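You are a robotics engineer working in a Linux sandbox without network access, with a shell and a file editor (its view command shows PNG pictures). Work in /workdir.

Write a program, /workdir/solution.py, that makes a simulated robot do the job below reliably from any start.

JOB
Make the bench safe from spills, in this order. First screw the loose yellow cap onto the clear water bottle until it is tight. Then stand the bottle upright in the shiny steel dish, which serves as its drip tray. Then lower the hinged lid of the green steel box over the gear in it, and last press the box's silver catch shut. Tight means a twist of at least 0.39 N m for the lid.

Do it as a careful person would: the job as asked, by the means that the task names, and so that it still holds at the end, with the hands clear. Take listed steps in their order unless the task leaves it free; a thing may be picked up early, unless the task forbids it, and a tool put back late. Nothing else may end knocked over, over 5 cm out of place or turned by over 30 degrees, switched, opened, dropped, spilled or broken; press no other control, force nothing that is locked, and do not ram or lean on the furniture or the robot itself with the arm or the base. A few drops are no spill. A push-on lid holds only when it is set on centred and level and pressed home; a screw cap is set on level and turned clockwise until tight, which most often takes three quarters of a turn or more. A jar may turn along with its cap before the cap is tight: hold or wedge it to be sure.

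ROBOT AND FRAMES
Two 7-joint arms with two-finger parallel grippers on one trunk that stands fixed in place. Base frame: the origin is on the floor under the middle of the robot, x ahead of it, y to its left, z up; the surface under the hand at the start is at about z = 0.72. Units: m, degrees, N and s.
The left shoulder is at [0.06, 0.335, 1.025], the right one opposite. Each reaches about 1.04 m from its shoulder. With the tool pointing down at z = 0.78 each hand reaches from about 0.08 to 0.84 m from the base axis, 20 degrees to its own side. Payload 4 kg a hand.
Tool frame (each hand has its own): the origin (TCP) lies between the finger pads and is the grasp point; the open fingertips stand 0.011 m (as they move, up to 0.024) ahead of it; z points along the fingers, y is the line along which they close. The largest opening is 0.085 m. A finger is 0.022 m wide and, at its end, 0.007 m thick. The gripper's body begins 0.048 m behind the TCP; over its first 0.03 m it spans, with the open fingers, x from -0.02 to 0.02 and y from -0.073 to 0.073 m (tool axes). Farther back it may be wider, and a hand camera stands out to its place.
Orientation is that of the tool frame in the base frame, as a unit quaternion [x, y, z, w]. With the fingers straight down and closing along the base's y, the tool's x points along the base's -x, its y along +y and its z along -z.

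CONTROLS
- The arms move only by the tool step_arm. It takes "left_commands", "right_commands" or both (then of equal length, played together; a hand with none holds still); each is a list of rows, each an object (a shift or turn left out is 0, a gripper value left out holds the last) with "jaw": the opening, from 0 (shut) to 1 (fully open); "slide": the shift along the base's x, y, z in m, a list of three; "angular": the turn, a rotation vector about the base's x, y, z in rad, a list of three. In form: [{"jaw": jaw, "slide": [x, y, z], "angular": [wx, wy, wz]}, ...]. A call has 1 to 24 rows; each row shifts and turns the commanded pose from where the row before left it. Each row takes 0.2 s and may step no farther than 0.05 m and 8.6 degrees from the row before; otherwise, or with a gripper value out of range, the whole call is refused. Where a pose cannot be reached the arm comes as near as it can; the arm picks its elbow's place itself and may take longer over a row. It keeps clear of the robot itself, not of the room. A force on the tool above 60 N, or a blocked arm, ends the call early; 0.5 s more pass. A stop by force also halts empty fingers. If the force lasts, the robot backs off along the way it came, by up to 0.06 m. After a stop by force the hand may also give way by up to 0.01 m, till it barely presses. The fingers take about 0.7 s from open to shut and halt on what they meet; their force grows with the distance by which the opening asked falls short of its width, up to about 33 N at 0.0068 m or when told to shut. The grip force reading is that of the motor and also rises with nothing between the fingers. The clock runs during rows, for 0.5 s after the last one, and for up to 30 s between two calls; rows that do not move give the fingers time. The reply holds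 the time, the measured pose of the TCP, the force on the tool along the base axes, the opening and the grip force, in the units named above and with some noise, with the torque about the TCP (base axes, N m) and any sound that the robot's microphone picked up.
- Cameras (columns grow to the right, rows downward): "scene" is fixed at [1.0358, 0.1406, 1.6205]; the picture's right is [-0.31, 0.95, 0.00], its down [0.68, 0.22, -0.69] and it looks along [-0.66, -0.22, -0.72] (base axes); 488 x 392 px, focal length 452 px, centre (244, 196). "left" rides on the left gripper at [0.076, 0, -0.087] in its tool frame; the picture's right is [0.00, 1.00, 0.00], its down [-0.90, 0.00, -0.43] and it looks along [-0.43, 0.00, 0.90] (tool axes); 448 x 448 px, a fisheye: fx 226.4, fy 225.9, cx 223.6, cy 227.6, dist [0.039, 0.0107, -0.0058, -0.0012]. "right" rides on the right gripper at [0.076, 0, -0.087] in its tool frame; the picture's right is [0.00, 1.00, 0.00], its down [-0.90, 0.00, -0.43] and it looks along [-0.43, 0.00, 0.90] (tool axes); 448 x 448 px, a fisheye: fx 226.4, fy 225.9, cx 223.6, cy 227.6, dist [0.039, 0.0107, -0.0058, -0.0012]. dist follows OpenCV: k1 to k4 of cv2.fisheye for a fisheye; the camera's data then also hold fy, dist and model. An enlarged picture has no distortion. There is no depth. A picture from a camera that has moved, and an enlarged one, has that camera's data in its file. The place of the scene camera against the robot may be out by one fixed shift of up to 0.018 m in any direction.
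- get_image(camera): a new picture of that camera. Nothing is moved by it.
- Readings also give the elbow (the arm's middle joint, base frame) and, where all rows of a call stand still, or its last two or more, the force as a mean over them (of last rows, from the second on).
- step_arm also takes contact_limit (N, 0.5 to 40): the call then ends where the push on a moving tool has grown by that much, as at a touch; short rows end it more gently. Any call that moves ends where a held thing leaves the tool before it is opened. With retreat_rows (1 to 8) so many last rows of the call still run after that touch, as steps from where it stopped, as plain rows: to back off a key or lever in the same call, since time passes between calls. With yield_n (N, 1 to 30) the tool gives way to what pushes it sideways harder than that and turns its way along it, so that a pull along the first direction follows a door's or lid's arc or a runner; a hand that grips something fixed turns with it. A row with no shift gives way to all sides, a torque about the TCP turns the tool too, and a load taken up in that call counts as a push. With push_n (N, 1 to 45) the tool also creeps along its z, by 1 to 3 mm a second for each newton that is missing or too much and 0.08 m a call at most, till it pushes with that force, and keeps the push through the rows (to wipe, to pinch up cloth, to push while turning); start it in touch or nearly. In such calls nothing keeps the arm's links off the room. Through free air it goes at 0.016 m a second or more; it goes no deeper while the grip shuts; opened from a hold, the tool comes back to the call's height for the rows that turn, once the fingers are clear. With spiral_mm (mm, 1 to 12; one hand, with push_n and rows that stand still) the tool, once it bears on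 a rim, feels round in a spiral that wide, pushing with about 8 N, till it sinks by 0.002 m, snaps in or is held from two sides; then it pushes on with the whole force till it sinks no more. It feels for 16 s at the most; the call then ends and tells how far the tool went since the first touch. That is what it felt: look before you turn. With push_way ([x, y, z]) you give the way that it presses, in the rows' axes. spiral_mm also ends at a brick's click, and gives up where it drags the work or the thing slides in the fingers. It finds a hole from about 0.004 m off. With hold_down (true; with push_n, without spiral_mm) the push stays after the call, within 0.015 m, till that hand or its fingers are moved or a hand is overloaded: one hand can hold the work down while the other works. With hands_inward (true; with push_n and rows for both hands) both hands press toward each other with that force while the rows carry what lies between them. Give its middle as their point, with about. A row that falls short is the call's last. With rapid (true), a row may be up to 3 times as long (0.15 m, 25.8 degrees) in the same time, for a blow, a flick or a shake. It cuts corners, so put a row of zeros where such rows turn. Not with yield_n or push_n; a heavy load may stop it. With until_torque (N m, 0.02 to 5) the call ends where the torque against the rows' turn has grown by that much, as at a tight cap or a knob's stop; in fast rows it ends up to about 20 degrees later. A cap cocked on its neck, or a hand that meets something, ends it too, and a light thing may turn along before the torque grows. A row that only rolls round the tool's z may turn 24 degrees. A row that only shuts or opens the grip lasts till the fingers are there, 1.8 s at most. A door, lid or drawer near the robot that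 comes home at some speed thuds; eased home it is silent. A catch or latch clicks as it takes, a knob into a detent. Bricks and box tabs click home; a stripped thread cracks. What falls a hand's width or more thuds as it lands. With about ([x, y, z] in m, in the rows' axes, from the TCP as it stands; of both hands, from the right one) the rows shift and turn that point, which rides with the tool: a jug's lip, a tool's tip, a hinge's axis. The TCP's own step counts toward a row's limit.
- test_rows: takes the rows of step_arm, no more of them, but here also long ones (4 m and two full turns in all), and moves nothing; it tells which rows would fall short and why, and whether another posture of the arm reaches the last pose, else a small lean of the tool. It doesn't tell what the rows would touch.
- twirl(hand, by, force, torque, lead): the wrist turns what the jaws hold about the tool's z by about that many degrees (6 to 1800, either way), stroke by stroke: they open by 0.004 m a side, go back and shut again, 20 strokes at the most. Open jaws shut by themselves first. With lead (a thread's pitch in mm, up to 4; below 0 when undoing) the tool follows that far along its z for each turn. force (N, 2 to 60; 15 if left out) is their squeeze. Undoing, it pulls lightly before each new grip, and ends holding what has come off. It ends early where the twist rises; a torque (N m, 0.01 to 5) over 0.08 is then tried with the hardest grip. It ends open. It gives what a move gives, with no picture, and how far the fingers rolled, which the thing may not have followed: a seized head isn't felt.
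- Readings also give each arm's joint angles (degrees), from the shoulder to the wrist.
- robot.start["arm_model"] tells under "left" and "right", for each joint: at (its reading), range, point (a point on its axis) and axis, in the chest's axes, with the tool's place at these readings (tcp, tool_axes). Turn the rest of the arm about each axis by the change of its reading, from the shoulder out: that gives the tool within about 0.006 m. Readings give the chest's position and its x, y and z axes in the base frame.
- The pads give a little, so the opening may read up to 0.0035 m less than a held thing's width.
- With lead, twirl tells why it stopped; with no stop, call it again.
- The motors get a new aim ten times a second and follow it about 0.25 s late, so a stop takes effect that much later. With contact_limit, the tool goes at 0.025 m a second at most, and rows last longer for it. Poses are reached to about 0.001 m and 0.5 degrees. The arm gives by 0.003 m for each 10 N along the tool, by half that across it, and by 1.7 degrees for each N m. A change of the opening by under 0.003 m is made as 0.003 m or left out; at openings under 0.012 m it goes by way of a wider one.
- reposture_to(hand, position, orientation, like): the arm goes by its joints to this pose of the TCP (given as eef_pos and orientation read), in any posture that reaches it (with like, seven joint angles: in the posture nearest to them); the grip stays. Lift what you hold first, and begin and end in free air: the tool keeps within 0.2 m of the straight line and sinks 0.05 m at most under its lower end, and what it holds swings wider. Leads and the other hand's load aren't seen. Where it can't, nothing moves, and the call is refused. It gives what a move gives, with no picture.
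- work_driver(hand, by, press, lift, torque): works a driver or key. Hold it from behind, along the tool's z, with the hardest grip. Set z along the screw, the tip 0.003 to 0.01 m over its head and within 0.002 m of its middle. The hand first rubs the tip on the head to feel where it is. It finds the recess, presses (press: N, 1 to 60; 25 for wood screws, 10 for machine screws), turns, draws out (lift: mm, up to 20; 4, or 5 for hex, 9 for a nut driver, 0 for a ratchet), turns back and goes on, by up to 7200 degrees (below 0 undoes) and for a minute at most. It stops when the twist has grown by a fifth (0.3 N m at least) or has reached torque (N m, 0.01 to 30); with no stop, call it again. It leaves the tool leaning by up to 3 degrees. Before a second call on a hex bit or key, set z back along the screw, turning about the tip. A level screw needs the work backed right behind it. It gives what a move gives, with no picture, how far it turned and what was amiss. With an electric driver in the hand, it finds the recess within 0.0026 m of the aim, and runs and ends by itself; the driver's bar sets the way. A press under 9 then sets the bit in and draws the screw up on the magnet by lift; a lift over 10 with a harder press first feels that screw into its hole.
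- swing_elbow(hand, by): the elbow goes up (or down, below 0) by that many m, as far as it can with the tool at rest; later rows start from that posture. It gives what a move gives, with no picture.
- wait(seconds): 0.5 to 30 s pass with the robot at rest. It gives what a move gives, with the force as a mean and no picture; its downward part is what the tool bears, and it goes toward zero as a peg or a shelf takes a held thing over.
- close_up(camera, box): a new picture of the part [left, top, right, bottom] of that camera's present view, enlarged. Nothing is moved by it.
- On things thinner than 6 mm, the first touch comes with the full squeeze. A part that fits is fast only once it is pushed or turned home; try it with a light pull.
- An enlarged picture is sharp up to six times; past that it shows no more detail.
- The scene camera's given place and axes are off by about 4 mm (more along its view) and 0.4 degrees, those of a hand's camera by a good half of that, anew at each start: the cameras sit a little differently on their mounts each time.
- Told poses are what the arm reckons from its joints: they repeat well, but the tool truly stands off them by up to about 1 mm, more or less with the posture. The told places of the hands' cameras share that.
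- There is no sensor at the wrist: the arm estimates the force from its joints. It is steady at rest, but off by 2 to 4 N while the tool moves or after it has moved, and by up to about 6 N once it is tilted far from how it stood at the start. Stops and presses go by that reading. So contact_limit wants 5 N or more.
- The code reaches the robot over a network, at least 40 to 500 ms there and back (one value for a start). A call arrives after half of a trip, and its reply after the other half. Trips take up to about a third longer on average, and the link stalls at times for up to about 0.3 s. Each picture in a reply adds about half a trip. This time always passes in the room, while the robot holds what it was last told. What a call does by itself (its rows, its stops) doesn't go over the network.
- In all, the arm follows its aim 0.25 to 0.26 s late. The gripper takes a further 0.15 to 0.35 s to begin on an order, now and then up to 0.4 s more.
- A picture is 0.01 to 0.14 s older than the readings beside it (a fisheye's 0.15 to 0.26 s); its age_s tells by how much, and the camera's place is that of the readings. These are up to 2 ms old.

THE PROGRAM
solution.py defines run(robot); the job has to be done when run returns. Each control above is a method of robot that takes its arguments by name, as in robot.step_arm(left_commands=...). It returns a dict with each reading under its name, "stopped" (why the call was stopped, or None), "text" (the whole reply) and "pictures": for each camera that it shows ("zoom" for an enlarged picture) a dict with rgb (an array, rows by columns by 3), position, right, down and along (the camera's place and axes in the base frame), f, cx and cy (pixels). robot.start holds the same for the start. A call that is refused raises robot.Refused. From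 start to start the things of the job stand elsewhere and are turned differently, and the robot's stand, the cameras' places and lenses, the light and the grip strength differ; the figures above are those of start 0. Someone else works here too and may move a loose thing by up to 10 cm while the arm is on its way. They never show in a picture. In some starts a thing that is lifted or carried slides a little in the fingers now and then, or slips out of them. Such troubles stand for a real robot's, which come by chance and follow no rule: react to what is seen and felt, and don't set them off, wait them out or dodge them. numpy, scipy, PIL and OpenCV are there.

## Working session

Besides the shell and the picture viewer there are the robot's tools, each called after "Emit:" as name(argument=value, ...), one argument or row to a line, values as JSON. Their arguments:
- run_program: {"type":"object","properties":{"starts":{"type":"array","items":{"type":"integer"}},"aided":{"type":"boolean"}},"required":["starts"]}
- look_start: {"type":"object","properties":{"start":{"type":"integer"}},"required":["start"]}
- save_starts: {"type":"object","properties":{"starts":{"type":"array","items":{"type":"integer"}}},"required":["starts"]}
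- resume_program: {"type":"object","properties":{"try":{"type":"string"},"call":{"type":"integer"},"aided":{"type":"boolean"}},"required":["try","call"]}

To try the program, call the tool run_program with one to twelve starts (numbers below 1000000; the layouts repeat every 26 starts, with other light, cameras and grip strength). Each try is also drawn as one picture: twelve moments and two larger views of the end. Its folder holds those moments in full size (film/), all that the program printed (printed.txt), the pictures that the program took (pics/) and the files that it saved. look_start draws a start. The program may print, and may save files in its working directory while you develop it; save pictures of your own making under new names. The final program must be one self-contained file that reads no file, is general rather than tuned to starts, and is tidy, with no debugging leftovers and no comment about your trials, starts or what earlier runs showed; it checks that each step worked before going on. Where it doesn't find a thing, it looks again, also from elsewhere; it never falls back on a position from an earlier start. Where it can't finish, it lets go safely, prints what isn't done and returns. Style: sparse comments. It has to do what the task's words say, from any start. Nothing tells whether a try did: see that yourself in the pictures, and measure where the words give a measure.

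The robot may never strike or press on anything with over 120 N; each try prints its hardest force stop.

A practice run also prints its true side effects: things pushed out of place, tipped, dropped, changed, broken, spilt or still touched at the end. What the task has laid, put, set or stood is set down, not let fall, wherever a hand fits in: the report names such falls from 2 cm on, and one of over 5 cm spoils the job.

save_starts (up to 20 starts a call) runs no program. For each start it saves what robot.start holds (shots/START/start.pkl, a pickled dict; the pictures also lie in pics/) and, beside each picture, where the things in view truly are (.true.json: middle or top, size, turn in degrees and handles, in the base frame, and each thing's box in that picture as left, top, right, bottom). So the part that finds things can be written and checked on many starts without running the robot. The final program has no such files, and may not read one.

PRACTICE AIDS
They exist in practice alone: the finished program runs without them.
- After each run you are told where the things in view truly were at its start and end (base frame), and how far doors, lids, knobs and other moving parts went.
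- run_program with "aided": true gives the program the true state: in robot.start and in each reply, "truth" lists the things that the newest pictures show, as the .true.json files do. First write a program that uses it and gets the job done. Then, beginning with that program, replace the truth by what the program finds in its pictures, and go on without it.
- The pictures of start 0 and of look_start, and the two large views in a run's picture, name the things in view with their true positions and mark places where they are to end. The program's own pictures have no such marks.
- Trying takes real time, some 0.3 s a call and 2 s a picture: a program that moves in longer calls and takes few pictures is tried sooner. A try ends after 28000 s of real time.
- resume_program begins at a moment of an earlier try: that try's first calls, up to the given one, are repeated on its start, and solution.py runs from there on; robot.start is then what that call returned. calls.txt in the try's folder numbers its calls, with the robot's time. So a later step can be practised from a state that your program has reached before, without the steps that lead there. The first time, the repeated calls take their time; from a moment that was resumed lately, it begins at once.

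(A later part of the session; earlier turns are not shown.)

Emit:
run_program(
  starts=[185,186,187,188,189,190,191,192,193,194,195,196],
)

```text
start 185: the program ran to its end; ended at 246 s after 176 calls; force stops 0; side effects: none; picture: runs/048_start185/film.png
truly, at the start (base frame, m): water bottle middle [0.456, -0.281, 0.826], turned 84.0 degrees; steel parts dish middle [0.601, -0.328, 0.741], turned -101.0 degrees; battery box lid middle [0.596, 0.251, 0.87], turned to 105.0 degrees (shut 0.0, open 105.0); battery box catch middle [0.403, 0.246, 0.799], turned to 90.0 degrees (shut 0.0, open 90.0)
truly, at the end (base frame, m): water bottle middle [0.601, -0.328, 0.84], turned 53.0 degrees; steel parts dish middle [0.601, -0.328, 0.741], turned -101.0 degrees; battery box lid middle [0.49, 0.253, 0.792], turned to -0.0 degrees (shut 0.0, open 105.0); battery box catch middle [0.408, 0.253, 0.799], turned to -0.0 degrees (shut 0.0, open 90.0); lid middle [0.601, -0.328, 0.944], turned -60.0 degrees; green steel battery box middle [0.485, 0.252, 0.757], turned -91.0 degrees; hex key middle [0.65, -0.48, 0.722], turned 0.0 degrees; cross screwdriver middle [0.705, -0.58, 0.735], turned -92.0 degrees; pliers middle [0.617, -0.632, 0.728], turned -85.0 degrees; kitchen scale middle [0.43, -0.6, 0.729], turned -90.0 degrees; blue flight battery middle [0.651, 0.228, 0.733], turned 3.0 degrees; grey wash bowl middle [0.813, -0.385, 0.747], turned -90.0 degrees; sponge middle [0.635, 0.35, 0.736]; green flight battery middle [0.651, 0.162, 0.733], turned -2.0 degrees; nut driver middle [0.75, -0.585, 0.735], turned -87.0 degrees; mug middle [0.635, 0.46, 0.767], turned 30.0 degrees
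truly, parts that move: battery box lid turns from 0 (shut) to 105 (open) degrees: 105 at the start, -0 to 105 on the way, -0 at the end; battery box catch turns from 0 (shut) to 90 (open) degrees: 90 at the start, -0 to 90 on the way, -0 at the end; dual charger current roller turns from 0 (shut) to 360 (open) degrees: -0 at the start, -0 to -0 on the way, -0 at the end; dual charger start key slides from 0 (shut) to 2 (open) mm: -0 at the start, -0 to -0 on the way, -0 at the end; dual charger store key slides from 0 (shut) to 2 (open) mm: -0 at the start, -0 to -0 on the way, -0 at the end; dual charger right socket slides from 0 (shut) to 0 (open) mm: -0 at the start, -0 to -0 on the way, -0 at the end; dual charger left socket slides from 0 (shut) to 0 (open) mm: -0 at the start, -0 to -0 on the way, -0 at the end; kitchen scale tare button slides from 0 (shut) to 2 (open) mm: -0 at the start, -0 to -0 on the way, -0 at the end
Done: the bottle is capped and in its dish, the box is shut and latched.

start 186: the program ran to its end; ended at 344 s after 227 calls; force stops 0; side effects: none; picture: runs/048_start186/film.png
truly, at the start (base frame, m): water bottle middle [0.408, -0.063, 0.826], turned 135.0 degrees; steel parts dish middle [0.485, -0.232, 0.741], turned 141.0 degrees; battery box lid middle [0.546, 0.301, 0.87], turned to 105.0 degrees (shut 0.0, open 105.0); battery box catch middle [0.353, 0.296, 0.799], turned to 90.0 degrees (shut 0.0, open 90.0); lid middle [0.42, 0.05, 0.726], turned -90.0 degrees; black dual charger middle [0.438, 0.35, 0.739], turned -90.0 degrees; green steel battery box middle [0.434, 0.3, 0.757], turned -90.0 degrees; purple flight battery middle [0.601, 0.082, 0.733], turned -4.0 degrees; power bank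 middle [0.442, 0.24, 0.731], turned -90.0 degrees; orange flight battery middle [0.601, 0.148, 0.733], turned 1.0 degrees
truly, at the end (base frame, m): water bottle middle [0.485, -0.23, 0.84], turned 115.0 degrees; steel parts dish middle [0.485, -0.232, 0.741], turned 141.0 degrees; battery box lid middle [0.439, 0.302, 0.792], turned to -0.0 degrees (shut 0.0, open 105.0); battery box catch middle [0.357, 0.301, 0.799], turned to -0.0 degrees (shut 0.0, open 90.0); lid middle [0.485, -0.23, 0.944], turned -6.0 degrees; green steel battery box middle [0.434, 0.301, 0.757], turned -90.0 degrees; blue flight battery middle [0.601, 0.278, 0.733], turned 3.0 degrees; sponge middle [0.585, 0.4, 0.736]; green flight battery middle [0.601, 0.212, 0.733], turned -2.0 degrees; grey wash bowl middle [0.763, -0.335, 0.747], turned -90.0 degrees; kitchen scale middle [0.38, -0.55, 0.729], turned -90.0 degrees; mug middle [0.585, 0.51, 0.767], turned 30.0 degrees; orange flight battery middle [0.601, 0.148, 0.733], turned 1.0 degrees
truly, parts that move: battery box lid turns from 0 (shut) to 105 (open) degrees: 105 at the start, -0 to 105 on the way, -0 at the end; battery box catch turns from 0 (shut) to 90 (open) degrees: 90 at the start, -0 to 90 on the way, -0 at the end; dual charger current roller turns from 0 (shut) to 360 (open) degrees: -0 at the start, -0 to -0 on the way, -0 at the end; dual charger start key slides from 0 (shut) to 2 (open) mm: -0 at the start, -0 to -0 on the way, -0 at the end; dual charger store key slides from 0 (shut) to 2 (open) mm: -0 at the start, -0 to -0 on the way, -0 at the end; dual charger right socket slides from 0 (shut) to 0 (open) mm: -0 at the start, -0 to -0 on the way, -0 at the end; kitchen scale tare button slides from 0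 (shut) to 2 (open) mm: -0 at the start, -0 to -0 on the way, -0 at the end; power station switch turns from -18 (shut) to 18 (open) degrees: -18 at the start, -18 to -18 on the way, -18 at the end
Trying to stand the bottle in the dish: the right hand was stopped in row 9 (right hand): the held thing left the tool; the commanded pose is now the measured one
Done: the bottle is capped and in its dish, the box is shut and latched.

start 187: the program ran to its end; ended at 260 s after 174 calls; force stops 0; side effects: none; picture: runs/048_start187/film.png
truly, at the start (base frame, m): water bottle middle [0.465, -0.222, 0.826], turned 19.0 degrees; steel parts dish middle [0.46, -0.386, 0.741], turned -141.0 degrees; battery box lid middle [0.545, 0.201, 0.87], turned to 105.0 degrees (shut 0.0, open 105.0); battery box catch middle [0.353, 0.196, 0.799], turned to 90.0 degrees (shut 0.0, open 90.0); green steel battery box middle [0.434, 0.2, 0.757], turned -90.0 degrees; black dual charger middle [0.438, 0.25, 0.739], turned -90.0 degrees; power bank middle [0.442, 0.14, 0.731], turned -90.0 degrees; blue flight battery middle [0.601, 0.179, 0.733], turned 3.0 degrees; sponge middle [0.585, 0.3, 0.736]; green flight battery middle [0.601, 0.113, 0.733], turned -2.0 degrees; mug middle [0.585, 0.41, 0.767], turned 30.0 degrees; orange flight battery middle [0.601, 0.048, 0.733], turned 1.0 degrees; lid middle [0.42, -0.05, 0.726], turned -90.0 degrees; blue battery lead middle [0.673, 0.189, 0.728]; purple flight battery middle [0.601, -0.018, 0.733], turned -4.0 degrees
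truly, at the end (base frame, m): water bottle middle [0.458, -0.375, 0.84], turned 3.0 degrees; steel parts dish middle [0.46, -0.386, 0.741], turned -141.0 degrees; battery box lid middle [0.44, 0.202, 0.792], turned to -0.0 degrees (shut 0.0, open 105.0); battery box catch middle [0.358, 0.202, 0.799], turned to -0.0 degrees (shut 0.0, open 90.0); lid middle [0.458, -0.375, 0.944], turned -15.0 degrees; green steel battery box middle [0.435, 0.201, 0.757], turned -91.0 degrees; kitchen scale middle [0.38, -0.65, 0.729], turned -90.0 degrees; hex key middle [0.6, -0.53, 0.722], turned 0.0 degrees; blue flight battery middle [0.601, 0.179, 0.733], turned 3.0 degrees; sponge middle [0.585, 0.3, 0.736]; cross screwdriver middle [0.655, -0.63, 0.735], turned -92.0 degrees; green flight battery middle [0.601, 0.113, 0.733], turned -2.0 degrees; mug middle [0.585, 0.41, 0.767], turned 30.0 degrees; orange flight battery middle [0.601, 0.048, 0.733], turned 1.0 degrees; nut driver middle [0.7, -0.635, 0.735], turned -87.0 degrees; grey wash bowl middle [0.763, -0.435, 0.747], turned -90.0 degrees
truly, parts that move: battery box lid turns from 0 (shut) to 105 (open) degrees: 105 at the start, -0 to 105 on the way, -0 at the end; battery box catch turns from 0 (shut) to 90 (open) degrees: 90 at the start, -0 to 90 on the way, -0 at the end; dual charger current roller turns from 0 (shut) to 360 (open) degrees: -0 at the start, -0 to -0 on the way, -0 at the end; dual charger start key slides from 0 (shut) to 2 (open) mm: -0 at the start, -0 to -0 on the way, -0 at the end; dual charger store key slides from 0 (shut) to 2 (open) mm: -0 at the start, -0 to -0 on the way, -0 at the end; dual charger right socket slides from 0 (shut) to 0 (open) mm: -0 at the start, -0 to -0 on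 the way, -0 at the end; dual charger left socket slides from 0 (shut) to 0 (open) mm: -0 at the start, -0 to -0 on the way, -0 at the end; kitchen scale tare button slides from 0 (shut) to 2 (open) mm: -0 at the start, -0 to -0 on the way, -0 at the end
Done: the bottle is capped and in its dish, the box is shut and latched.

start 188: the program ran to its end; ended at 566 s after 340 calls; force stops 0; side effects: none; picture: runs/048_start188/film.png
truly, at the start (base frame, m): water bottle middle [0.751, -0.117, 0.826], turned 138.0 degrees; steel parts dish middle [0.57, -0.314, 0.741], turned -58.0 degrees; battery box lid middle [0.646, 0.251, 0.87], turned to 105.0 degrees (shut 0.0, open 105.0); battery box catch middle [0.453, 0.246, 0.799], turned to 90.0 degrees (shut 0.0, open 90.0); kitchen scale tare button middle [0.394, -0.655, 0.739], slid to -0.0 (shut 0.0, open 0.002); kitchen scale middle [0.48, -0.6, 0.729], turned -90.0 degrees; pliers middle [0.667, -0.632, 0.728], turned -85.0 degrees; hex key middle [0.7, -0.48, 0.722], turned 0.0 degrees
truly, at the end (base frame, m): water bottle middle [0.571, -0.312, 0.84], turned 160.0 degrees; steel parts dish middle [0.57, -0.314, 0.741], turned -58.0 degrees; battery box lid middle [0.539, 0.252, 0.792], turned to -0.0 degrees (shut 0.0, open 105.0); battery box catch middle [0.457, 0.251, 0.799], turned to -0.0 degrees (shut 0.0, open 90.0); lid middle [0.571, -0.312, 0.944], turned -2.0 degrees; green steel battery box middle [0.534, 0.251, 0.757], turned -90.0 degrees; kitchen scale middle [0.48, -0.6, 0.729], turned -90.0 degrees; hex key middle [0.7, -0.48, 0.722], turned 0.0 degrees; blue flight battery middle [0.701, 0.228, 0.733], turned 3.0 degrees; pliers middle [0.667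, -0.632, 0.728], turned -85.0 degrees; sponge middle [0.685, 0.35, 0.736]; green flight battery middle [0.701, 0.162, 0.733], turned -2.0 degrees; cross screwdriver middle [0.755, -0.58, 0.735], turned -92.0 degrees; mug middle [0.685, 0.46, 0.767], turned 30.0 degrees; orange flight battery middle [0.701, 0.098, 0.733], turned 1.0 degrees; nut driver middle [0.8, -0.585, 0.735], turned -87.0 degrees
truly, parts that move: battery box lid turns from 0 (shut) to 105 (open) degrees: 105 at the start, -0 to 105 on the way, -0 at the end; battery box catch turns from 0 (shut) to 90 (open) degrees: 90 at the start, -0 to 90 on the way, -0 at the end; kitchen scale tare button slides from 0 (shut) to 2 (open) mm: -0 at the start, -0 to -0 on the way, -0 at the end; dual charger current roller turns from 0 (shut) to 360 (open) degrees: -0 at the start, -0 to -0 on the way, -0 at the end; battery checker socket slides from 0 (shut) to 0 (open) mm: -0 at the start, -0 to -0 on the way, -0 at the end; dual charger power inlet slides from 0 (shut) to 0 (open) mm: -0 at the start, -0 to -0 on the way, -0 at the end; dual charger start key slides from 0 (shut) to 2 (open) mm: -0 at the start, -0 to -0 on the way, -0 at the end; dual charger store key slides from 0 (shut) to 2 (open) mm: -0 at the start, -0 to -0 on the way, -0 at the end
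Trying to screw the cap on: the bottle is no longer where it stood
Trying to screw the cap on: the bottle is no longer where it stood
Trying to screw the cap on: the bottle is no longer where it stood
Trying to screw the cap on: the bottle is no longer where it stood
Trying to screw the cap on: the bottle is no longer where it stood
Done: the bottle is capped and in its dish, the box is shut and latched.

start 189: the program ran to its end; ended at 266 s after 172 calls; force stops 0; side effects: none; picture: runs/048_start189/film.png
truly, at the start (base frame, m): water bottle middle [0.557, -0.086, 0.826], turned -86.0 degrees; steel parts dish middle [0.429, -0.244, 0.741], turned -42.0 degrees; battery box lid middle [0.595, 0.251, 0.87], turned to 105.0 degrees (shut 0.0, open 105.0); battery box catch middle [0.403, 0.246, 0.799], turned to 90.0 degrees (shut 0.0, open 90.0)
truly, at the end (base frame, m): water bottle middle [0.429, -0.242, 0.84], turned -56.0 degrees; steel parts dish middle [0.429, -0.244, 0.741], turned -42.0 degrees; battery box lid middle [0.488, 0.251, 0.792], turned to -0.0 degrees (shut 0.0, open 105.0); battery box catch middle [0.407, 0.25, 0.799], turned to -0.0 degrees (shut 0.0, open 90.0); lid middle [0.429, -0.242, 0.944], turned 23.0 degrees; green steel battery box middle [0.484, 0.25, 0.757], turned -90.0 degrees; blue flight battery middle [0.651, 0.229, 0.733], turned 3.0 degrees; sponge middle [0.635, 0.35, 0.736]; green flight battery middle [0.651, 0.163, 0.733], turned -2.0 degrees; mug middle [0.635, 0.46, 0.767], turned 30.0 degrees; orange flight battery middle [0.651, 0.098, 0.733], turned 1.0 degrees; purple flight battery middle [0.651, 0.032, 0.733], turned -4.0 degrees
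truly, parts that move: battery box lid turns from 0 (shut) to 105 (open) degrees: 105 at the start, -0 to 105 on the way, -0 at the end; battery box catch turns from 0 (shut) to 90 (open) degrees: 90 at the start, -0 to 90 on the way, -0 at the end; dual charger current roller turns from 0 (shut) to 360 (open) degrees: -0 at the start, -0 to -0 on the way, -0 at the end; dual charger start key slides from 0 (shut) to 2 (open) mm: -0 at the start, -0 to -0 on the way, -0 at the end; dual charger store key slides from 0 (shut) to 2 (open) mm: -0 at the start, -0 to -0 on the way, -0 at the end; kitchen scale tare button slides from 0 (shut) to 2 (open) mm: -0 at the start, -0 to -0 on the way, -0 at the end; power station switch turns from -18 (shut) to 18 (open) degrees: -18 at the start, -18 to -18 on the way, -18 at the end
Done: the bottle is capped and in its dish, the box is shut and latched.

start 190: the program ran to its end; ended at 270 s after 187 calls; force stops 0; side effects: none; picture: runs/048_start190/film.png
truly, at the start (base frame, m): water bottle middle [0.419, -0.081, 0.826], turned -63.0 degrees; steel parts dish middle [0.736, -0.2, 0.741], turned -115.0 degrees; battery box lid middle [0.596, 0.251, 0.87], turned to 105.0 degrees (shut 0.0, open 105.0); battery box catch middle [0.403, 0.246, 0.799], turned to 90.0 degrees (shut 0.0, open 90.0); black dual charger middle [0.488, 0.3, 0.739], turned -90.0 degrees; green steel battery box middle [0.484, 0.25, 0.757], turned -90.0 degrees; power bank middle [0.492, 0.19, 0.731], turned -90.0 degrees; mug middle [0.635, 0.46, 0.767], turned 30.0 degrees; lid middle [0.47, 0.0, 0.726], turned -90.0 degrees; sponge middle [0.635, 0.35, 0.736]; blue flight battery middle [0.651, 0.228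, 0.733], turned 3.0 degrees
truly, at the end (base frame, m): water bottle middle [0.739, -0.198, 0.84], turned -137.0 degrees; steel parts dish middle [0.736, -0.2, 0.741], turned -115.0 degrees; battery box lid middle [0.489, 0.254, 0.792], turned to -0.0 degrees (shut 0.0, open 105.0); battery box catch middle [0.408, 0.254, 0.799], turned to -0.0 degrees (shut 0.0, open 90.0); lid middle [0.739, -0.198, 0.944], turned -35.0 degrees; green steel battery box middle [0.484, 0.253, 0.757], turned -91.0 degrees; grey wash bowl middle [0.813, -0.385, 0.747], turned -90.0 degrees; hex key middle [0.65, -0.48, 0.722], turned 0.0 degrees; blue flight battery middle [0.651, 0.228, 0.733], turned 3.0 degrees; sponge middle [0.635, 0.35, 0.736]; red spare stub antenna middle [0.873, -0.155, 0.729], turned 169.0 degrees; green flight battery middle [0.651, 0.162, 0.733], turned -2.0 degrees; mug middle [0.635, 0.46, 0.767], turned 30.0 degrees; orange flight battery middle [0.651, 0.098, 0.733], turned 1.0 degrees; red spare stub antenna middle [0.885, -0.108, 0.729], turned -166.0 degrees; pink left-hand push-on propeller middle [0.925, -0.16, 0.725], turned -90.0 degrees
truly, parts that move: battery box lid turns from 0 (shut) to 105 (open) degrees: 105 at the start, -0 to 105 on the way, -0 at the end; battery box catch turns from 0 (shut) to 90 (open) degrees: 90 at the start, -0 to 90 on the way, -0 at the end; dual charger current roller turns from 0 (shut) to 360 (open) degrees: -0 at the start, -0 to -0 on the way, -0 at the end; dual charger start key slides from 0 (shut) to 2 (open) mm: -0 at the start, -0 to -0 on the way, -0 at the end; dual charger store key slides from 0 (shut) to 2 (open) mm: -0 at the start, -0 to -0 on the way, -0 at the end; dual charger right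 socket slides from 0 (shut) to 0 (open) mm: -0 at the start, -0 to -0 on the way, -0 at the end; battery checker socket slides from 0 (shut) to 0 (open) mm: -0 at the start, -0 to -0 on the way, -0 at the end; power station switch turns from -18 (shut) to 18 (open) degrees: -18 at the start, -18 to -18 on the way, -18 at the end
Done: the bottle is capped and in its dish, the box is shut and latched.

start 191: the program ran to its end; ended at 332 s after 182 calls; force stops 0; side effects: none; picture: runs/048_start191/film.png
truly, at the start (base frame, m): water bottle middle [0.683, -0.015, 0.826], turned -68.0 degrees; steel parts dish middle [0.466, -0.253, 0.741], turned 174.0 degrees; battery box lid middle [0.596, 0.301, 0.87], turned to 105.0 degrees (shut 0.0, open 105.0); battery box catch middle [0.403, 0.296, 0.799], turned to 90.0 degrees (shut 0.0, open 90.0); lid middle [0.47, 0.05, 0.726], turned -90.0 degrees; purple flight battery middle [0.651, 0.082, 0.733], turned -4.0 degrees; dual charger current roller middle [0.502, 0.312, 0.754], turned to -0.0 degrees (shut 0.0, open 360.0); orange flight battery middle [0.651, 0.148, 0.733], turned 1.0 degrees
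truly, at the end (base frame, m): water bottle middle [0.467, -0.246, 0.84], turned -32.0 degrees; steel parts dish middle [0.466, -0.253, 0.741], turned 174.0 degrees; battery box lid middle [0.489, 0.301, 0.792], turned to -0.0 degrees (shut 0.0, open 105.0); battery box catch middle [0.407, 0.3, 0.799], turned to -0.0 degrees (shut 0.0, open 90.0); lid middle [0.467, -0.246, 0.944], turned 39.0 degrees; green steel battery box middle [0.484, 0.3, 0.757], turned -90.0 degrees; hex key middle [0.65, -0.43, 0.722], turned 0.0 degrees; kitchen scale middle [0.43, -0.55, 0.729], turned -90.0 degrees; blue flight battery middle [0.651, 0.278, 0.733], turned 3.0 degrees; sponge middle [0.635, 0.4, 0.736]; green flight battery middle [0.651, 0.212, 0.733], turned -2.0 degrees; pliers middle [0.617, -0.582, 0.728], turned -85.0 degrees; mug middle [0.635, 0.51, 0.767], turned 30.0 degrees; cross screwdriver middle [0.705, -0.53, 0.735], turned -92.0 degrees; orange flight battery middle [0.651, 0.148, 0.733], turned 1.0 degrees; grey wash bowl middle [0.813, -0.335, 0.747], turned -90.0 degrees
truly, parts that move: battery box lid turns from 0 (shut) to 105 (open) degrees: 105 at the start, -0 to 105 on the way, -0 at the end; battery box catch turns from 0 (shut) to 90 (open) degrees: 90 at the start, -0 to 90 on the way, -0 at the end; dual charger current roller turns from 0 (shut) to 360 (open) degrees: -0 at the start, -0 to -0 on the way, -0 at the end; dual charger start key slides from 0 (shut) to 2 (open) mm: -0 at the start, -0 to -0 on the way, -0 at the end; dual charger store key slides from 0 (shut) to 2 (open) mm: -0 at the start, -0 to -0 on the way, -0 at the end; dual charger power inlet slides from 0 (shut) to 0 (open) mm: -0 at the start, -0 to -0 on the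 way, -0 at the end; battery checker socket slides from 0 (shut) to 0 (open) mm: -0 at the start, -0 to -0 on the way, -0 at the end; kitchen scale tare button slides from 0 (shut) to 2 (open) mm: -0 at the start, -0 to -0 on the way, -0 at the end
Done: the bottle is capped and in its dish, the box is shut and latched.

start 192: the program ran to its end; ended at 290 s after 188 calls; force stops 0; side effects: none; picture: runs/048_start192/film.png
truly, at the start (base frame, m): water bottle middle [0.563, -0.283, 0.826], turned 44.0 degrees; steel parts dish middle [0.803, -0.193, 0.741], turned 93.0 degrees; battery box lid middle [0.646, 0.251, 0.87], turned to 105.0 degrees (shut 0.0, open 105.0); battery box catch middle [0.453, 0.246, 0.799], turned to 90.0 degrees (shut 0.0, open 90.0); green steel battery box middle [0.534, 0.25, 0.757], turned -90.0 degrees; black dual charger middle [0.538, 0.3, 0.739], turned -90.0 degrees
truly, at the end (base frame, m): water bottle middle [0.804, -0.193, 0.84], turned 2.0 degrees; steel parts dish middle [0.803, -0.193, 0.741], turned 93.0 degrees; battery box lid middle [0.539, 0.251, 0.792], turned to -0.0 degrees (shut 0.0, open 105.0); battery box catch middle [0.457, 0.25, 0.799], turned to -0.0 degrees (shut 0.0, open 90.0); lid middle [0.804, -0.193, 0.944], turned -58.0 degrees; green steel battery box middle [0.534, 0.25, 0.757], turned -90.0 degrees; grey wash bowl middle [0.863, -0.385, 0.747], turned -90.0 degrees; blue flight battery middle [0.701, 0.228, 0.733], turned 3.0 degrees; hex key middle [0.7, -0.48, 0.722], turned 0.0 degrees; sponge middle [0.685, 0.35, 0.736]; green flight battery middle [0.701, 0.162, 0.733], turned -2.0 degrees; mug middle [0.685, 0.46, 0.767], turned 30.0 degrees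; orange flight battery middle [0.701, 0.098, 0.733], turned 1.0 degrees; red spare stub antenna middle [0.923, -0.155, 0.729], turned 169.0 degrees; purple flight battery middle [0.701, 0.032, 0.733], turned -4.0 degrees; cross screwdriver middle [0.755, -0.58, 0.735], turned -92.0 degrees
truly, parts that move: battery box lid turns from 0 (shut) to 105 (open) degrees: 105 at the start, -0 to 105 on the way, -0 at the end; battery box catch turns from 0 (shut) to 90 (open) degrees: 90 at the start, -0 to 90 on the way, -0 at the end; dual charger current roller turns from 0 (shut) to 360 (open) degrees: -0 at the start, -0 to -0 on the way, -0 at the end; kitchen scale tare button slides from 0 (shut) to 2 (open) mm: -0 at the start, -0 to -0 on the way, -0 at the end; dual charger store key slides from 0 (shut) to 2 (open) mm: -0 at the start, -0 to -0 on the way, -0 at the end; dual charger start key slides from 0 (shut) to 2 (open) mm: -0 at the start, -0 to -0 on the way, -0 at the end; dual charger right socket slides from 0 (shut) to 0 (open) mm: -0 at the start, -0 to -0 on the way, -0 at the end; battery checker socket slides from 0 (shut) to 0 (open) mm: -0 at the start, -0 to -0 on the way, -0 at the end
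Done: the bottle is capped and in its dish, the box is shut and latched.

start 193: the program ran to its end; ended at 276 s after 177 calls; force stops 0; side effects: none; picture: runs/048_start193/film.png
truly, at the start (base frame, m): water bottle middle [0.457, -0.216, 0.826], turned -178.0 degrees; steel parts dish middle [0.677, -0.333, 0.741], turned -110.0 degrees; battery box lid middle [0.646, 0.251, 0.87], turned to 105.0 degrees (shut 0.0, open 105.0); battery box catch middle [0.453, 0.246, 0.799], turned to 90.0 degrees (shut 0.0, open 90.0); green steel battery box middle [0.534, 0.25, 0.757], turned -90.0 degrees; lid middle [0.52, 0.0, 0.726], turned -90.0 degrees; power bank middle [0.542, 0.19, 0.731], turned -90.0 degrees; black dual charger middle [0.538, 0.3, 0.739], turned -90.0 degrees
truly, at the end (base frame, m): water bottle middle [0.679, -0.334, 0.84], turned 127.0 degrees; steel parts dish middle [0.677, -0.333, 0.741], turned -110.0 degrees; battery box lid middle [0.538, 0.251, 0.792], turned to -0.0 degrees (shut 0.0, open 105.0); battery box catch middle [0.457, 0.25, 0.799], turned to -0.0 degrees (shut 0.0, open 90.0); lid middle [0.679, -0.334, 0.944], turned -66.0 degrees; green steel battery box middle [0.534, 0.25, 0.757], turned -90.0 degrees; hex key middle [0.7, -0.48, 0.722], turned 0.0 degrees; cross screwdriver middle [0.755, -0.58, 0.735], turned -92.0 degrees; pliers middle [0.667, -0.632, 0.728], turned -85.0 degrees; kitchen scale middle [0.48, -0.6, 0.729], turned -90.0 degrees; blue flight battery middle [0.701, 0.228, 0.733], turned 3.0 degrees; grey wash bowl middle [0.863, -0.385, 0.747], turned -90.0 degrees; sponge middle [0.685, 0.35, 0.736]; green flight battery middle [0.701, 0.162, 0.733], turned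 -2.0 degrees; nut driver middle [0.8, -0.585, 0.735], turned -87.0 degrees; mug middle [0.685, 0.46, 0.767], turned 30.0 degrees
truly, parts that move: battery box lid turns from 0 (shut) to 105 (open) degrees: 105 at the start, -0 to 105 on the way, -0 at the end; battery box catch turns from 0 (shut) to 90 (open) degrees: 90 at the start, -0 to 90 on the way, -0 at the end; dual charger current roller turns from 0 (shut) to 360 (open) degrees: -0 at the start, -0 to -0 on the way, -0 at the end; kitchen scale tare button slides from 0 (shut) to 2 (open) mm: -0 at the start, -0 to -0 on the way, -0 at the end; power station switch turns from -18 (shut) to 18 (open) degrees: -18 at the start, -18 to -18 on the way, -18 at the end
Done: the bottle is capped and in its dish, the box is shut and latched.

start 194: the program ran to its end; ended at 280 s after 170 calls; force stops 0; side effects: none; picture: runs/048_start194/film.png
truly, at the start (base frame, m): water bottle middle [0.481, -0.151, 0.826], turned -3.0 degrees; steel parts dish middle [0.545, -0.306, 0.741], turned -61.0 degrees; battery box lid middle [0.596, 0.251, 0.87], turned to 105.0 degrees (shut 0.0, open 105.0); battery box catch middle [0.403, 0.246, 0.799], turned to 90.0 degrees (shut 0.0, open 90.0); green steel battery box middle [0.484, 0.25, 0.757], turned -90.0 degrees; power bank middle [0.492, 0.19, 0.731], turned -90.0 degrees; black dual charger middle [0.488, 0.3, 0.739], turned -90.0 degrees
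truly, at the end (base frame, m): water bottle middle [0.548, -0.303, 0.84], turned -26.0 degrees; steel parts dish middle [0.545, -0.306, 0.741], turned -61.0 degrees; battery box lid middle [0.489, 0.252, 0.792], turned to -0.0 degrees (shut 0.0, open 105.0); battery box catch middle [0.408, 0.251, 0.799], turned to -0.0 degrees (shut 0.0, open 90.0); lid middle [0.548, -0.303, 0.944], turned -13.0 degrees; green steel battery box middle [0.484, 0.251, 0.757], turned -90.0 degrees; kitchen scale middle [0.43, -0.6, 0.729], turned -90.0 degrees; blue flight battery middle [0.651, 0.228, 0.733], turned 3.0 degrees; sponge middle [0.635, 0.35, 0.736]; green flight battery middle [0.651, 0.162, 0.733], turned -2.0 degrees; mug middle [0.635, 0.46, 0.767], turned 30.0 degrees; grey wash bowl middle [0.813, -0.385, 0.747], turned -90.0 degrees; orange flight battery middle [0.651, 0.098, 0.733], turned 1.0 degrees; purple flight battery middle [0.651, 0.032, 0.733], turned -4.0 degrees
truly, parts that move: battery box lid turns from 0 (shut) to 105 (open) degrees: 105 at the start, -0 to 105 on the way, -0 at the end; battery box catch turns from 0 (shut) to 90 (open) degrees: 90 at the start, -0 to 90 on the way, -0 at the end; dual charger current roller turns from 0 (shut) to 360 (open) degrees: -0 at the start, -0 to -0 on the way, -0 at the end; dual charger start key slides from 0 (shut) to 2 (open) mm: -0 at the start, -0 to -0 on the way, -0 at the end; dual charger store key slides from 0 (shut) to 2 (open) mm: -0 at the start, -0 to -0 on the way, -0 at the end; dual charger right socket slides from 0 (shut) to 0 (open) mm: -0 at the start, -0 to -0 on the way, -0 at the end; kitchen scale tare button slides from 0 (shut) to 2 (open) mm: -0 at the start, -0 to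 -0 on the way, -0 at the end; power station switch turns from -18 (shut) to 18 (open) degrees: -18 at the start, -18 to -18 on the way, -18 at the end
Done: the bottle is capped and in its dish, the box is shut and latched.

start 195: the program ran to its end; ended at 377 s after 253 calls; force stops 0; side effects: none; picture: runs/048_start195/film.png
truly, at the start (base frame, m): water bottle middle [0.756, -0.148, 0.826], turned 115.0 degrees; steel parts dish middle [0.523, -0.307, 0.741], turned 165.0 degrees; battery box lid middle [0.646, 0.301, 0.87], turned to 105.0 degrees (shut 0.0, open 105.0); battery box catch middle [0.453, 0.296, 0.799], turned to 90.0 degrees (shut 0.0, open 90.0); kitchen scale tare button middle [0.394, -0.605, 0.739], slid to -0.0 (shut 0.0, open 0.002); kitchen scale middle [0.48, -0.55, 0.729], turned -90.0 degrees; pliers middle [0.667, -0.582, 0.728], turned -85.0 degrees; dual charger current roller middle [0.552, 0.312, 0.754], turned to -0.0 degrees (shut 0.0, open 360.0); green steel battery box middle [0.534, 0.3, 0.757], turned -90.0 degrees; black dual charger middle [0.538, 0.35, 0.739], turned -90.0 degrees; power bank middle [0.542, 0.24, 0.731], turned -90.0 degrees
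truly, at the end (base frame, m): water bottle middle [0.526, -0.305, 0.84], turned 159.0 degrees; steel parts dish middle [0.523, -0.307, 0.741], turned 165.0 degrees; battery box lid middle [0.538, 0.302, 0.792], turned to -0.0 degrees (shut 0.0, open 105.0); battery box catch middle [0.457, 0.301, 0.799], turned to -0.0 degrees (shut 0.0, open 90.0); lid middle [0.526, -0.305, 0.944], turned -6.0 degrees; green steel battery box middle [0.534, 0.3, 0.757], turned -90.0 degrees; kitchen scale middle [0.48, -0.55, 0.729], turned -90.0 degrees; hex key middle [0.7, -0.43, 0.722], turned 0.0 degrees; pliers middle [0.667, -0.582, 0.728], turned -85.0 degrees; blue flight battery middle [0.701, 0.278, 0.733], turned 3.0 degrees; sponge middle [0.685, 0.4, 0.736]; green flight battery middle [0.701, 0.212, 0.733], turned -2.0 degrees; cross screwdriver middle [0.755, -0.53, 0.735], turned -92.0 degrees; mug middle [0.685, 0.51, 0.767], turned 30.0 degrees; orange flight battery middle [0.701, 0.148, 0.733], turned 1.0 degrees; nut driver middle [0.8, -0.535, 0.735], turned -87.0 degrees
truly, parts that move: battery box lid turns from 0 (shut) to 105 (open) degrees: 105 at the start, -0 to 105 on the way, -0 at the end; battery box catch turns from 0 (shut) to 90 (open) degrees: 90 at the start, -0 to 90 on the way, -0 at the end; kitchen scale tare button slides from 0 (shut) to 2 (open) mm: -0 at the start, -0 to -0 on the way, -0 at the end; dual charger current roller turns from 0 (shut) to 360 (open) degrees: -0 at the start, -0 to -0 on the way, -0 at the end; dual charger store key slides from 0 (shut) to 2 (open) mm: -0 at the start, -0 to -0 on the way, -0 at the end; dual charger start key slides from 0 (shut) to 2 (open) mm: -0 at the start, -0 to -0 on the way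, -0 at the end; dual charger right socket slides from 0 (shut) to 0 (open) mm: -0 at the start, -0 to -0 on the way, -0 at the end; dual charger left socket slides from 0 (shut) to 0 (open) mm: -0 at the start, -0 to -0 on the way, -0 at the end
Trying to screw the cap on: the left hand was stopped in row 4 (left hand): the held thing left the tool; the commanded pose is now the measured one
Done: the bottle is capped and in its dish, the box is shut and latched.

start 196: the program ran to its end; ended at 296 s after 177 calls; force stops 0; side effects: none; picture: runs/048_start196/film.png
truly, at the start (base frame, m): water bottle middle [0.645, -0.125, 0.826], turned 162.0 degrees; steel parts dish middle [0.475, -0.301, 0.741], turned -132.0 degrees; battery box lid middle [0.646, 0.251, 0.87], turned to 105.0 degrees (shut 0.0, open 105.0); battery box catch middle [0.453, 0.246, 0.799], turned to 90.0 degrees (shut 0.0, open 90.0); black dual charger middle [0.538, 0.3, 0.739], turned -90.0 degrees; green steel battery box middle [0.534, 0.25, 0.757], turned -90.0 degrees; power bank middle [0.542, 0.19, 0.731], turned -90.0 degrees; lid middle [0.52, 0.0, 0.726], turned -90.0 degrees; mug middle [0.685, 0.46, 0.767], turned 30.0 degrees; sponge middle [0.685, 0.35, 0.736]
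truly, at the end (base frame, m): water bottle middle [0.474, -0.297, 0.84], turned -172.0 degrees; steel parts dish middle [0.475, -0.301, 0.741], turned -132.0 degrees; battery box lid middle [0.539, 0.253, 0.792], turned to -0.0 degrees (shut 0.0, open 105.0); battery box catch middle [0.458, 0.253, 0.799], turned to -0.0 degrees (shut 0.0, open 90.0); lid middle [0.474, -0.297, 0.944], turned 20.0 degrees; green steel battery box middle [0.535, 0.252, 0.757], turned -91.0 degrees; kitchen scale middle [0.48, -0.6, 0.729], turned -90.0 degrees; blue flight battery middle [0.701, 0.228, 0.733], turned 3.0 degrees; sponge middle [0.685, 0.35, 0.736]; green flight battery middle [0.701, 0.162, 0.733], turned -2.0 degrees; mug middle [0.685, 0.46, 0.767], turned 30.0 degrees; orange flight battery middle [0.701, 0.098, 0.733], turned 1.0 degrees
truly, parts that move: battery box lid turns from 0 (shut) to 105 (open) degrees: 105 at the start, -0 to 105 on the way, -0 at the end; battery box catch turns from 0 (shut) to 90 (open) degrees: 90 at the start, -0 to 90 on the way, -0 at the end; dual charger current roller turns from 0 (shut) to 360 (open) degrees: -0 at the start, -0 to -0 on the way, -0 at the end; dual charger store key slides from 0 (shut) to 2 (open) mm: -0 at the start, -0 to -0 on the way, -0 at the end; dual charger start key slides from 0 (shut) to 2 (open) mm: -0 at the start, -0 to -0 on the way, -0 at the end; dual charger right socket slides from 0 (shut) to 0 (open) mm: -0 at the start, -0 to -0 on the way, -0 at the end; battery checker socket slides from 0 (shut) to 0 (open) mm: -0 at the start, -0 to -0 on the way, -0 at the end; kitchen scale tare button slides from 0 (shut) to 2 (open) mm: -0 at the start, -0 to -0 on the way, -0 at the end
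Done: the bottle is capped and in its dish, the box is shut and latched.
```

View /workdir/runs/048_start188/film.png

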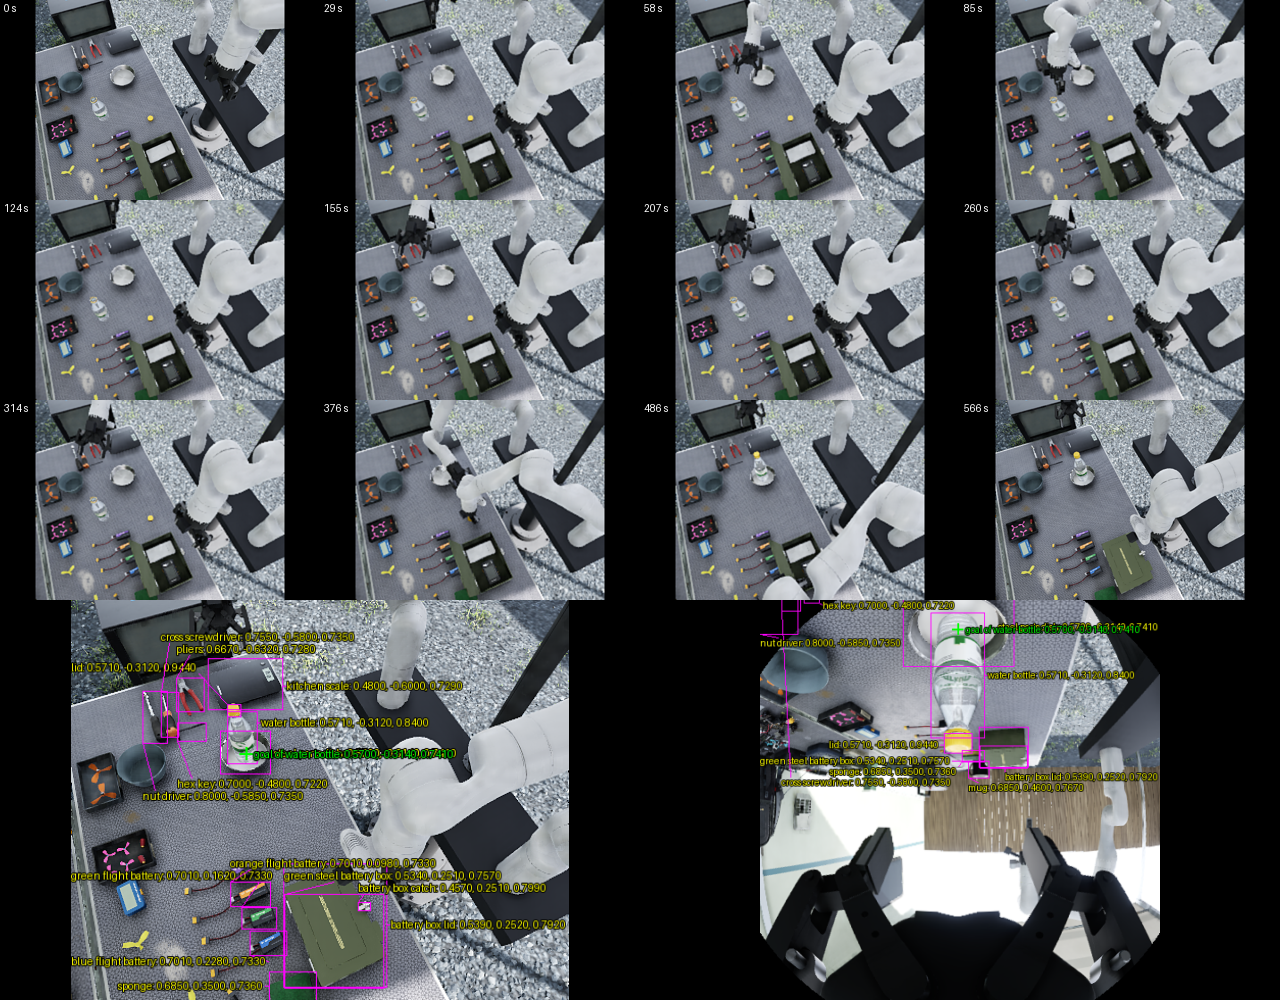

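```bash
cd /workdir; head -150 runs/048_start188/calls.txt | awk '{printf "%s:%s:%s ", $1,$2,$4} END{print ""}'; ls runs/048_start188/pics | grep png | head -120 | tr '\n' ' '
```

```text
1:1.3:step_arm 2:16.9:reposture_to 3:18.8:reposture_to 4:19.6:step_arm 5:19.8:get_image 6:20.4:close_up 7:20.9:close_up 8:22.1:step_arm 9:22.2:get_image 10:22.9:close_up 11:25.6:step_arm 12:25.8:get_image 13:28.7:step_arm 14:30.5:step_arm 15:30.7:get_image 16:32.8:step_arm 17:33.0:get_image 18:33.2:close_up 19:34.8:step_arm 20:47.3:reposture_to 21:48.9:step_arm 22:49.1:get_image 23:49.3:close_up 24:50.9:step_arm 25:51.2:get_image 26:51.4:close_up 27:52.6:step_arm 28:52.8:get_image 29:53.0:close_up 30:54.0:step_arm 31:54.2:get_image 32:54.4:close_up 33:55.4:step_arm 34:56.2:step_arm 35:58.1:step_arm 36:59.6:step_arm 37:60.5:reposture_to 38:72.7:reposture_to 39:73.7:step_arm 40:73.9:get_image 41:74.6:close_up 42:75.0:close_up 43:76.2:step_arm 44:76.3:get_image 45:76.9:close_up 46:79.0:step_arm 47:79.2:get_image 48:81.3:step_arm 49:83.2:step_arm 50:83.3:get_image 51:85.2:step_arm 52:85.4:get_image 53:85.7:close_up 54:87.8:step_arm 55:101.1:reposture_to 56:102.5:step_arm 57:102.7:get_image 58:103.0:close_up 59:104.6:step_arm 60:104.8:get_image 61:105.0:close_up 62:106.4:step_arm 63:106.5:get_image 64:106.7:close_up 65:107.7:step_arm 66:108.6:step_arm 67:110.5:step_arm 68:112.1:step_arm 69:124.2:reposture_to 70:125.8:reposture_to 71:126.7:step_arm 72:126.8:get_image 73:127.5:close_up 74:127.9:close_up 75:129.1:step_arm 76:129.2:get_image 77:131.5:step_arm 78:131.7:get_image 79:134.5:step_arm 80:137.1:step_arm 81:137.2:get_image 82:139.3:step_arm 83:139.5:get_image 84:139.8:close_up 85:142.1:step_arm 86:154.6:reposture_to 87:156.0:step_arm 88:156.2:get_image 89:156.4:close_up 90:158.0:step_arm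 91:158.2:get_image 92:158.4:close_up 93:159.4:step_arm 94:160.2:step_arm 95:162.1:step_arm 96:163.6:step_arm 97:175.6:reposture_to 98:176.5:reposture_to 99:177.3:step_arm 100:177.5:get_image 101:178.1:close_up 102:178.5:close_up 103:180.4:step_arm 104:180.6:get_image 105:181.3:close_up 106:184.0:step_arm 107:184.2:get_image 108:186.8:step_arm 109:188.9:step_arm 110:189.1:get_image 111:190.9:step_arm 112:191.1:get_image 113:191.3:close_up 114:193.4:step_arm 115:206.7:reposture_to 116:208.1:step_arm 117:208.3:get_image 118:208.5:close_up 119:210.1:step_arm 120:210.3:get_image 121:210.5:close_up 122:212.2:step_arm 123:213.1:step_arm 124:215.0:step_arm 125:216.4:step_arm 126:228.4:reposture_to 127:229.3:reposture_to 128:230.2:step_arm 129:230.3:get_image 130:231.0:close_up 131:231.4:close_up 132:232.6:step_arm 133:232.8:get_image 134:233.4:close_up 135:236.1:step_arm 136:236.3:get_image 137:239.2:step_arm 138:241.8:step_arm 139:241.9:get_image 140:244.6:step_arm 141:244.8:get_image 142:245.0:close_up 143:247.2:step_arm 144:259.7:reposture_to 145:261.1:step_arm 146:261.3:get_image 147:261.6:close_up 148:263.9:step_arm 149:264.1:get_image 150:264.3:close_up 
000_left.png 000_right.png 000_scene.png 006_left.png 007_zoom.png 008_zoom.png 011_right.png 012_zoom.png 014_left.png 018_right.png 020_right.png 021_zoom.png 027_right.png 028_zoom.png 030_right.png 031_zoom.png 034_right.png 035_zoom.png 037_right.png 038_zoom.png 048_left.png 049_zoom.png 050_zoom.png 052_right.png 053_zoom.png 056_left.png 059_right.png 062_right.png 063_zoom.png 068_right.png 069_zoom.png 071_right.png 072_zoom.png 074_right.png 076_zoom.png 085_left.png 086_zoom.png 087_zoom.png 089_right.png 092_left.png 095_right.png 098_right.png 099_zoom.png 104_right.png 105_zoom.png 107_right.png 108_zoom.png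 118_left.png 119_zoom.png 120_zoom.png 122_right.png 123_zoom.png 125_left.png 129_right.png 131_right.png 132_zoom.png 137_right.png 138_zoom.png 140_right.png 141_zoom.png 150_left.png 151_zoom.png 152_zoom.png 154_right.png 155_zoom.png 157_left.png 161_right.png 163_right.png 164_zoom.png 169_right.png 170_zoom.png 172_right.png 173_zoom.png 175_right.png 176_zoom.png 178_right.png 179_zoom.png 188_left.png 189_zoom.png 190_zoom.png 193_right.png 195_left.png 198_right.png 200_right.png 201_zoom.png 206_right.png 207_zoom.png 209_right.png 210_zoom.png 212_right.png 213_zoom.png 215_right.png 216_zoom.png 219_right.png 220_zoom.png 221_right.png 222_zoom.png 224_right.png 225_zoom.png 227_right.png 228_zoom.png 231_right.png 232_zoom.png 234_right.png 235_zoom.png 237_right.png 238_zoom.png 240_right.png 241_zoom.png 243_right.png 244_zoom.png 249_right.png 250_zoom.png 254_left.png 255_zoom.png 257_left.png 258_zoom.png 263_left.png 264_zoom.png 266_left.png 
```

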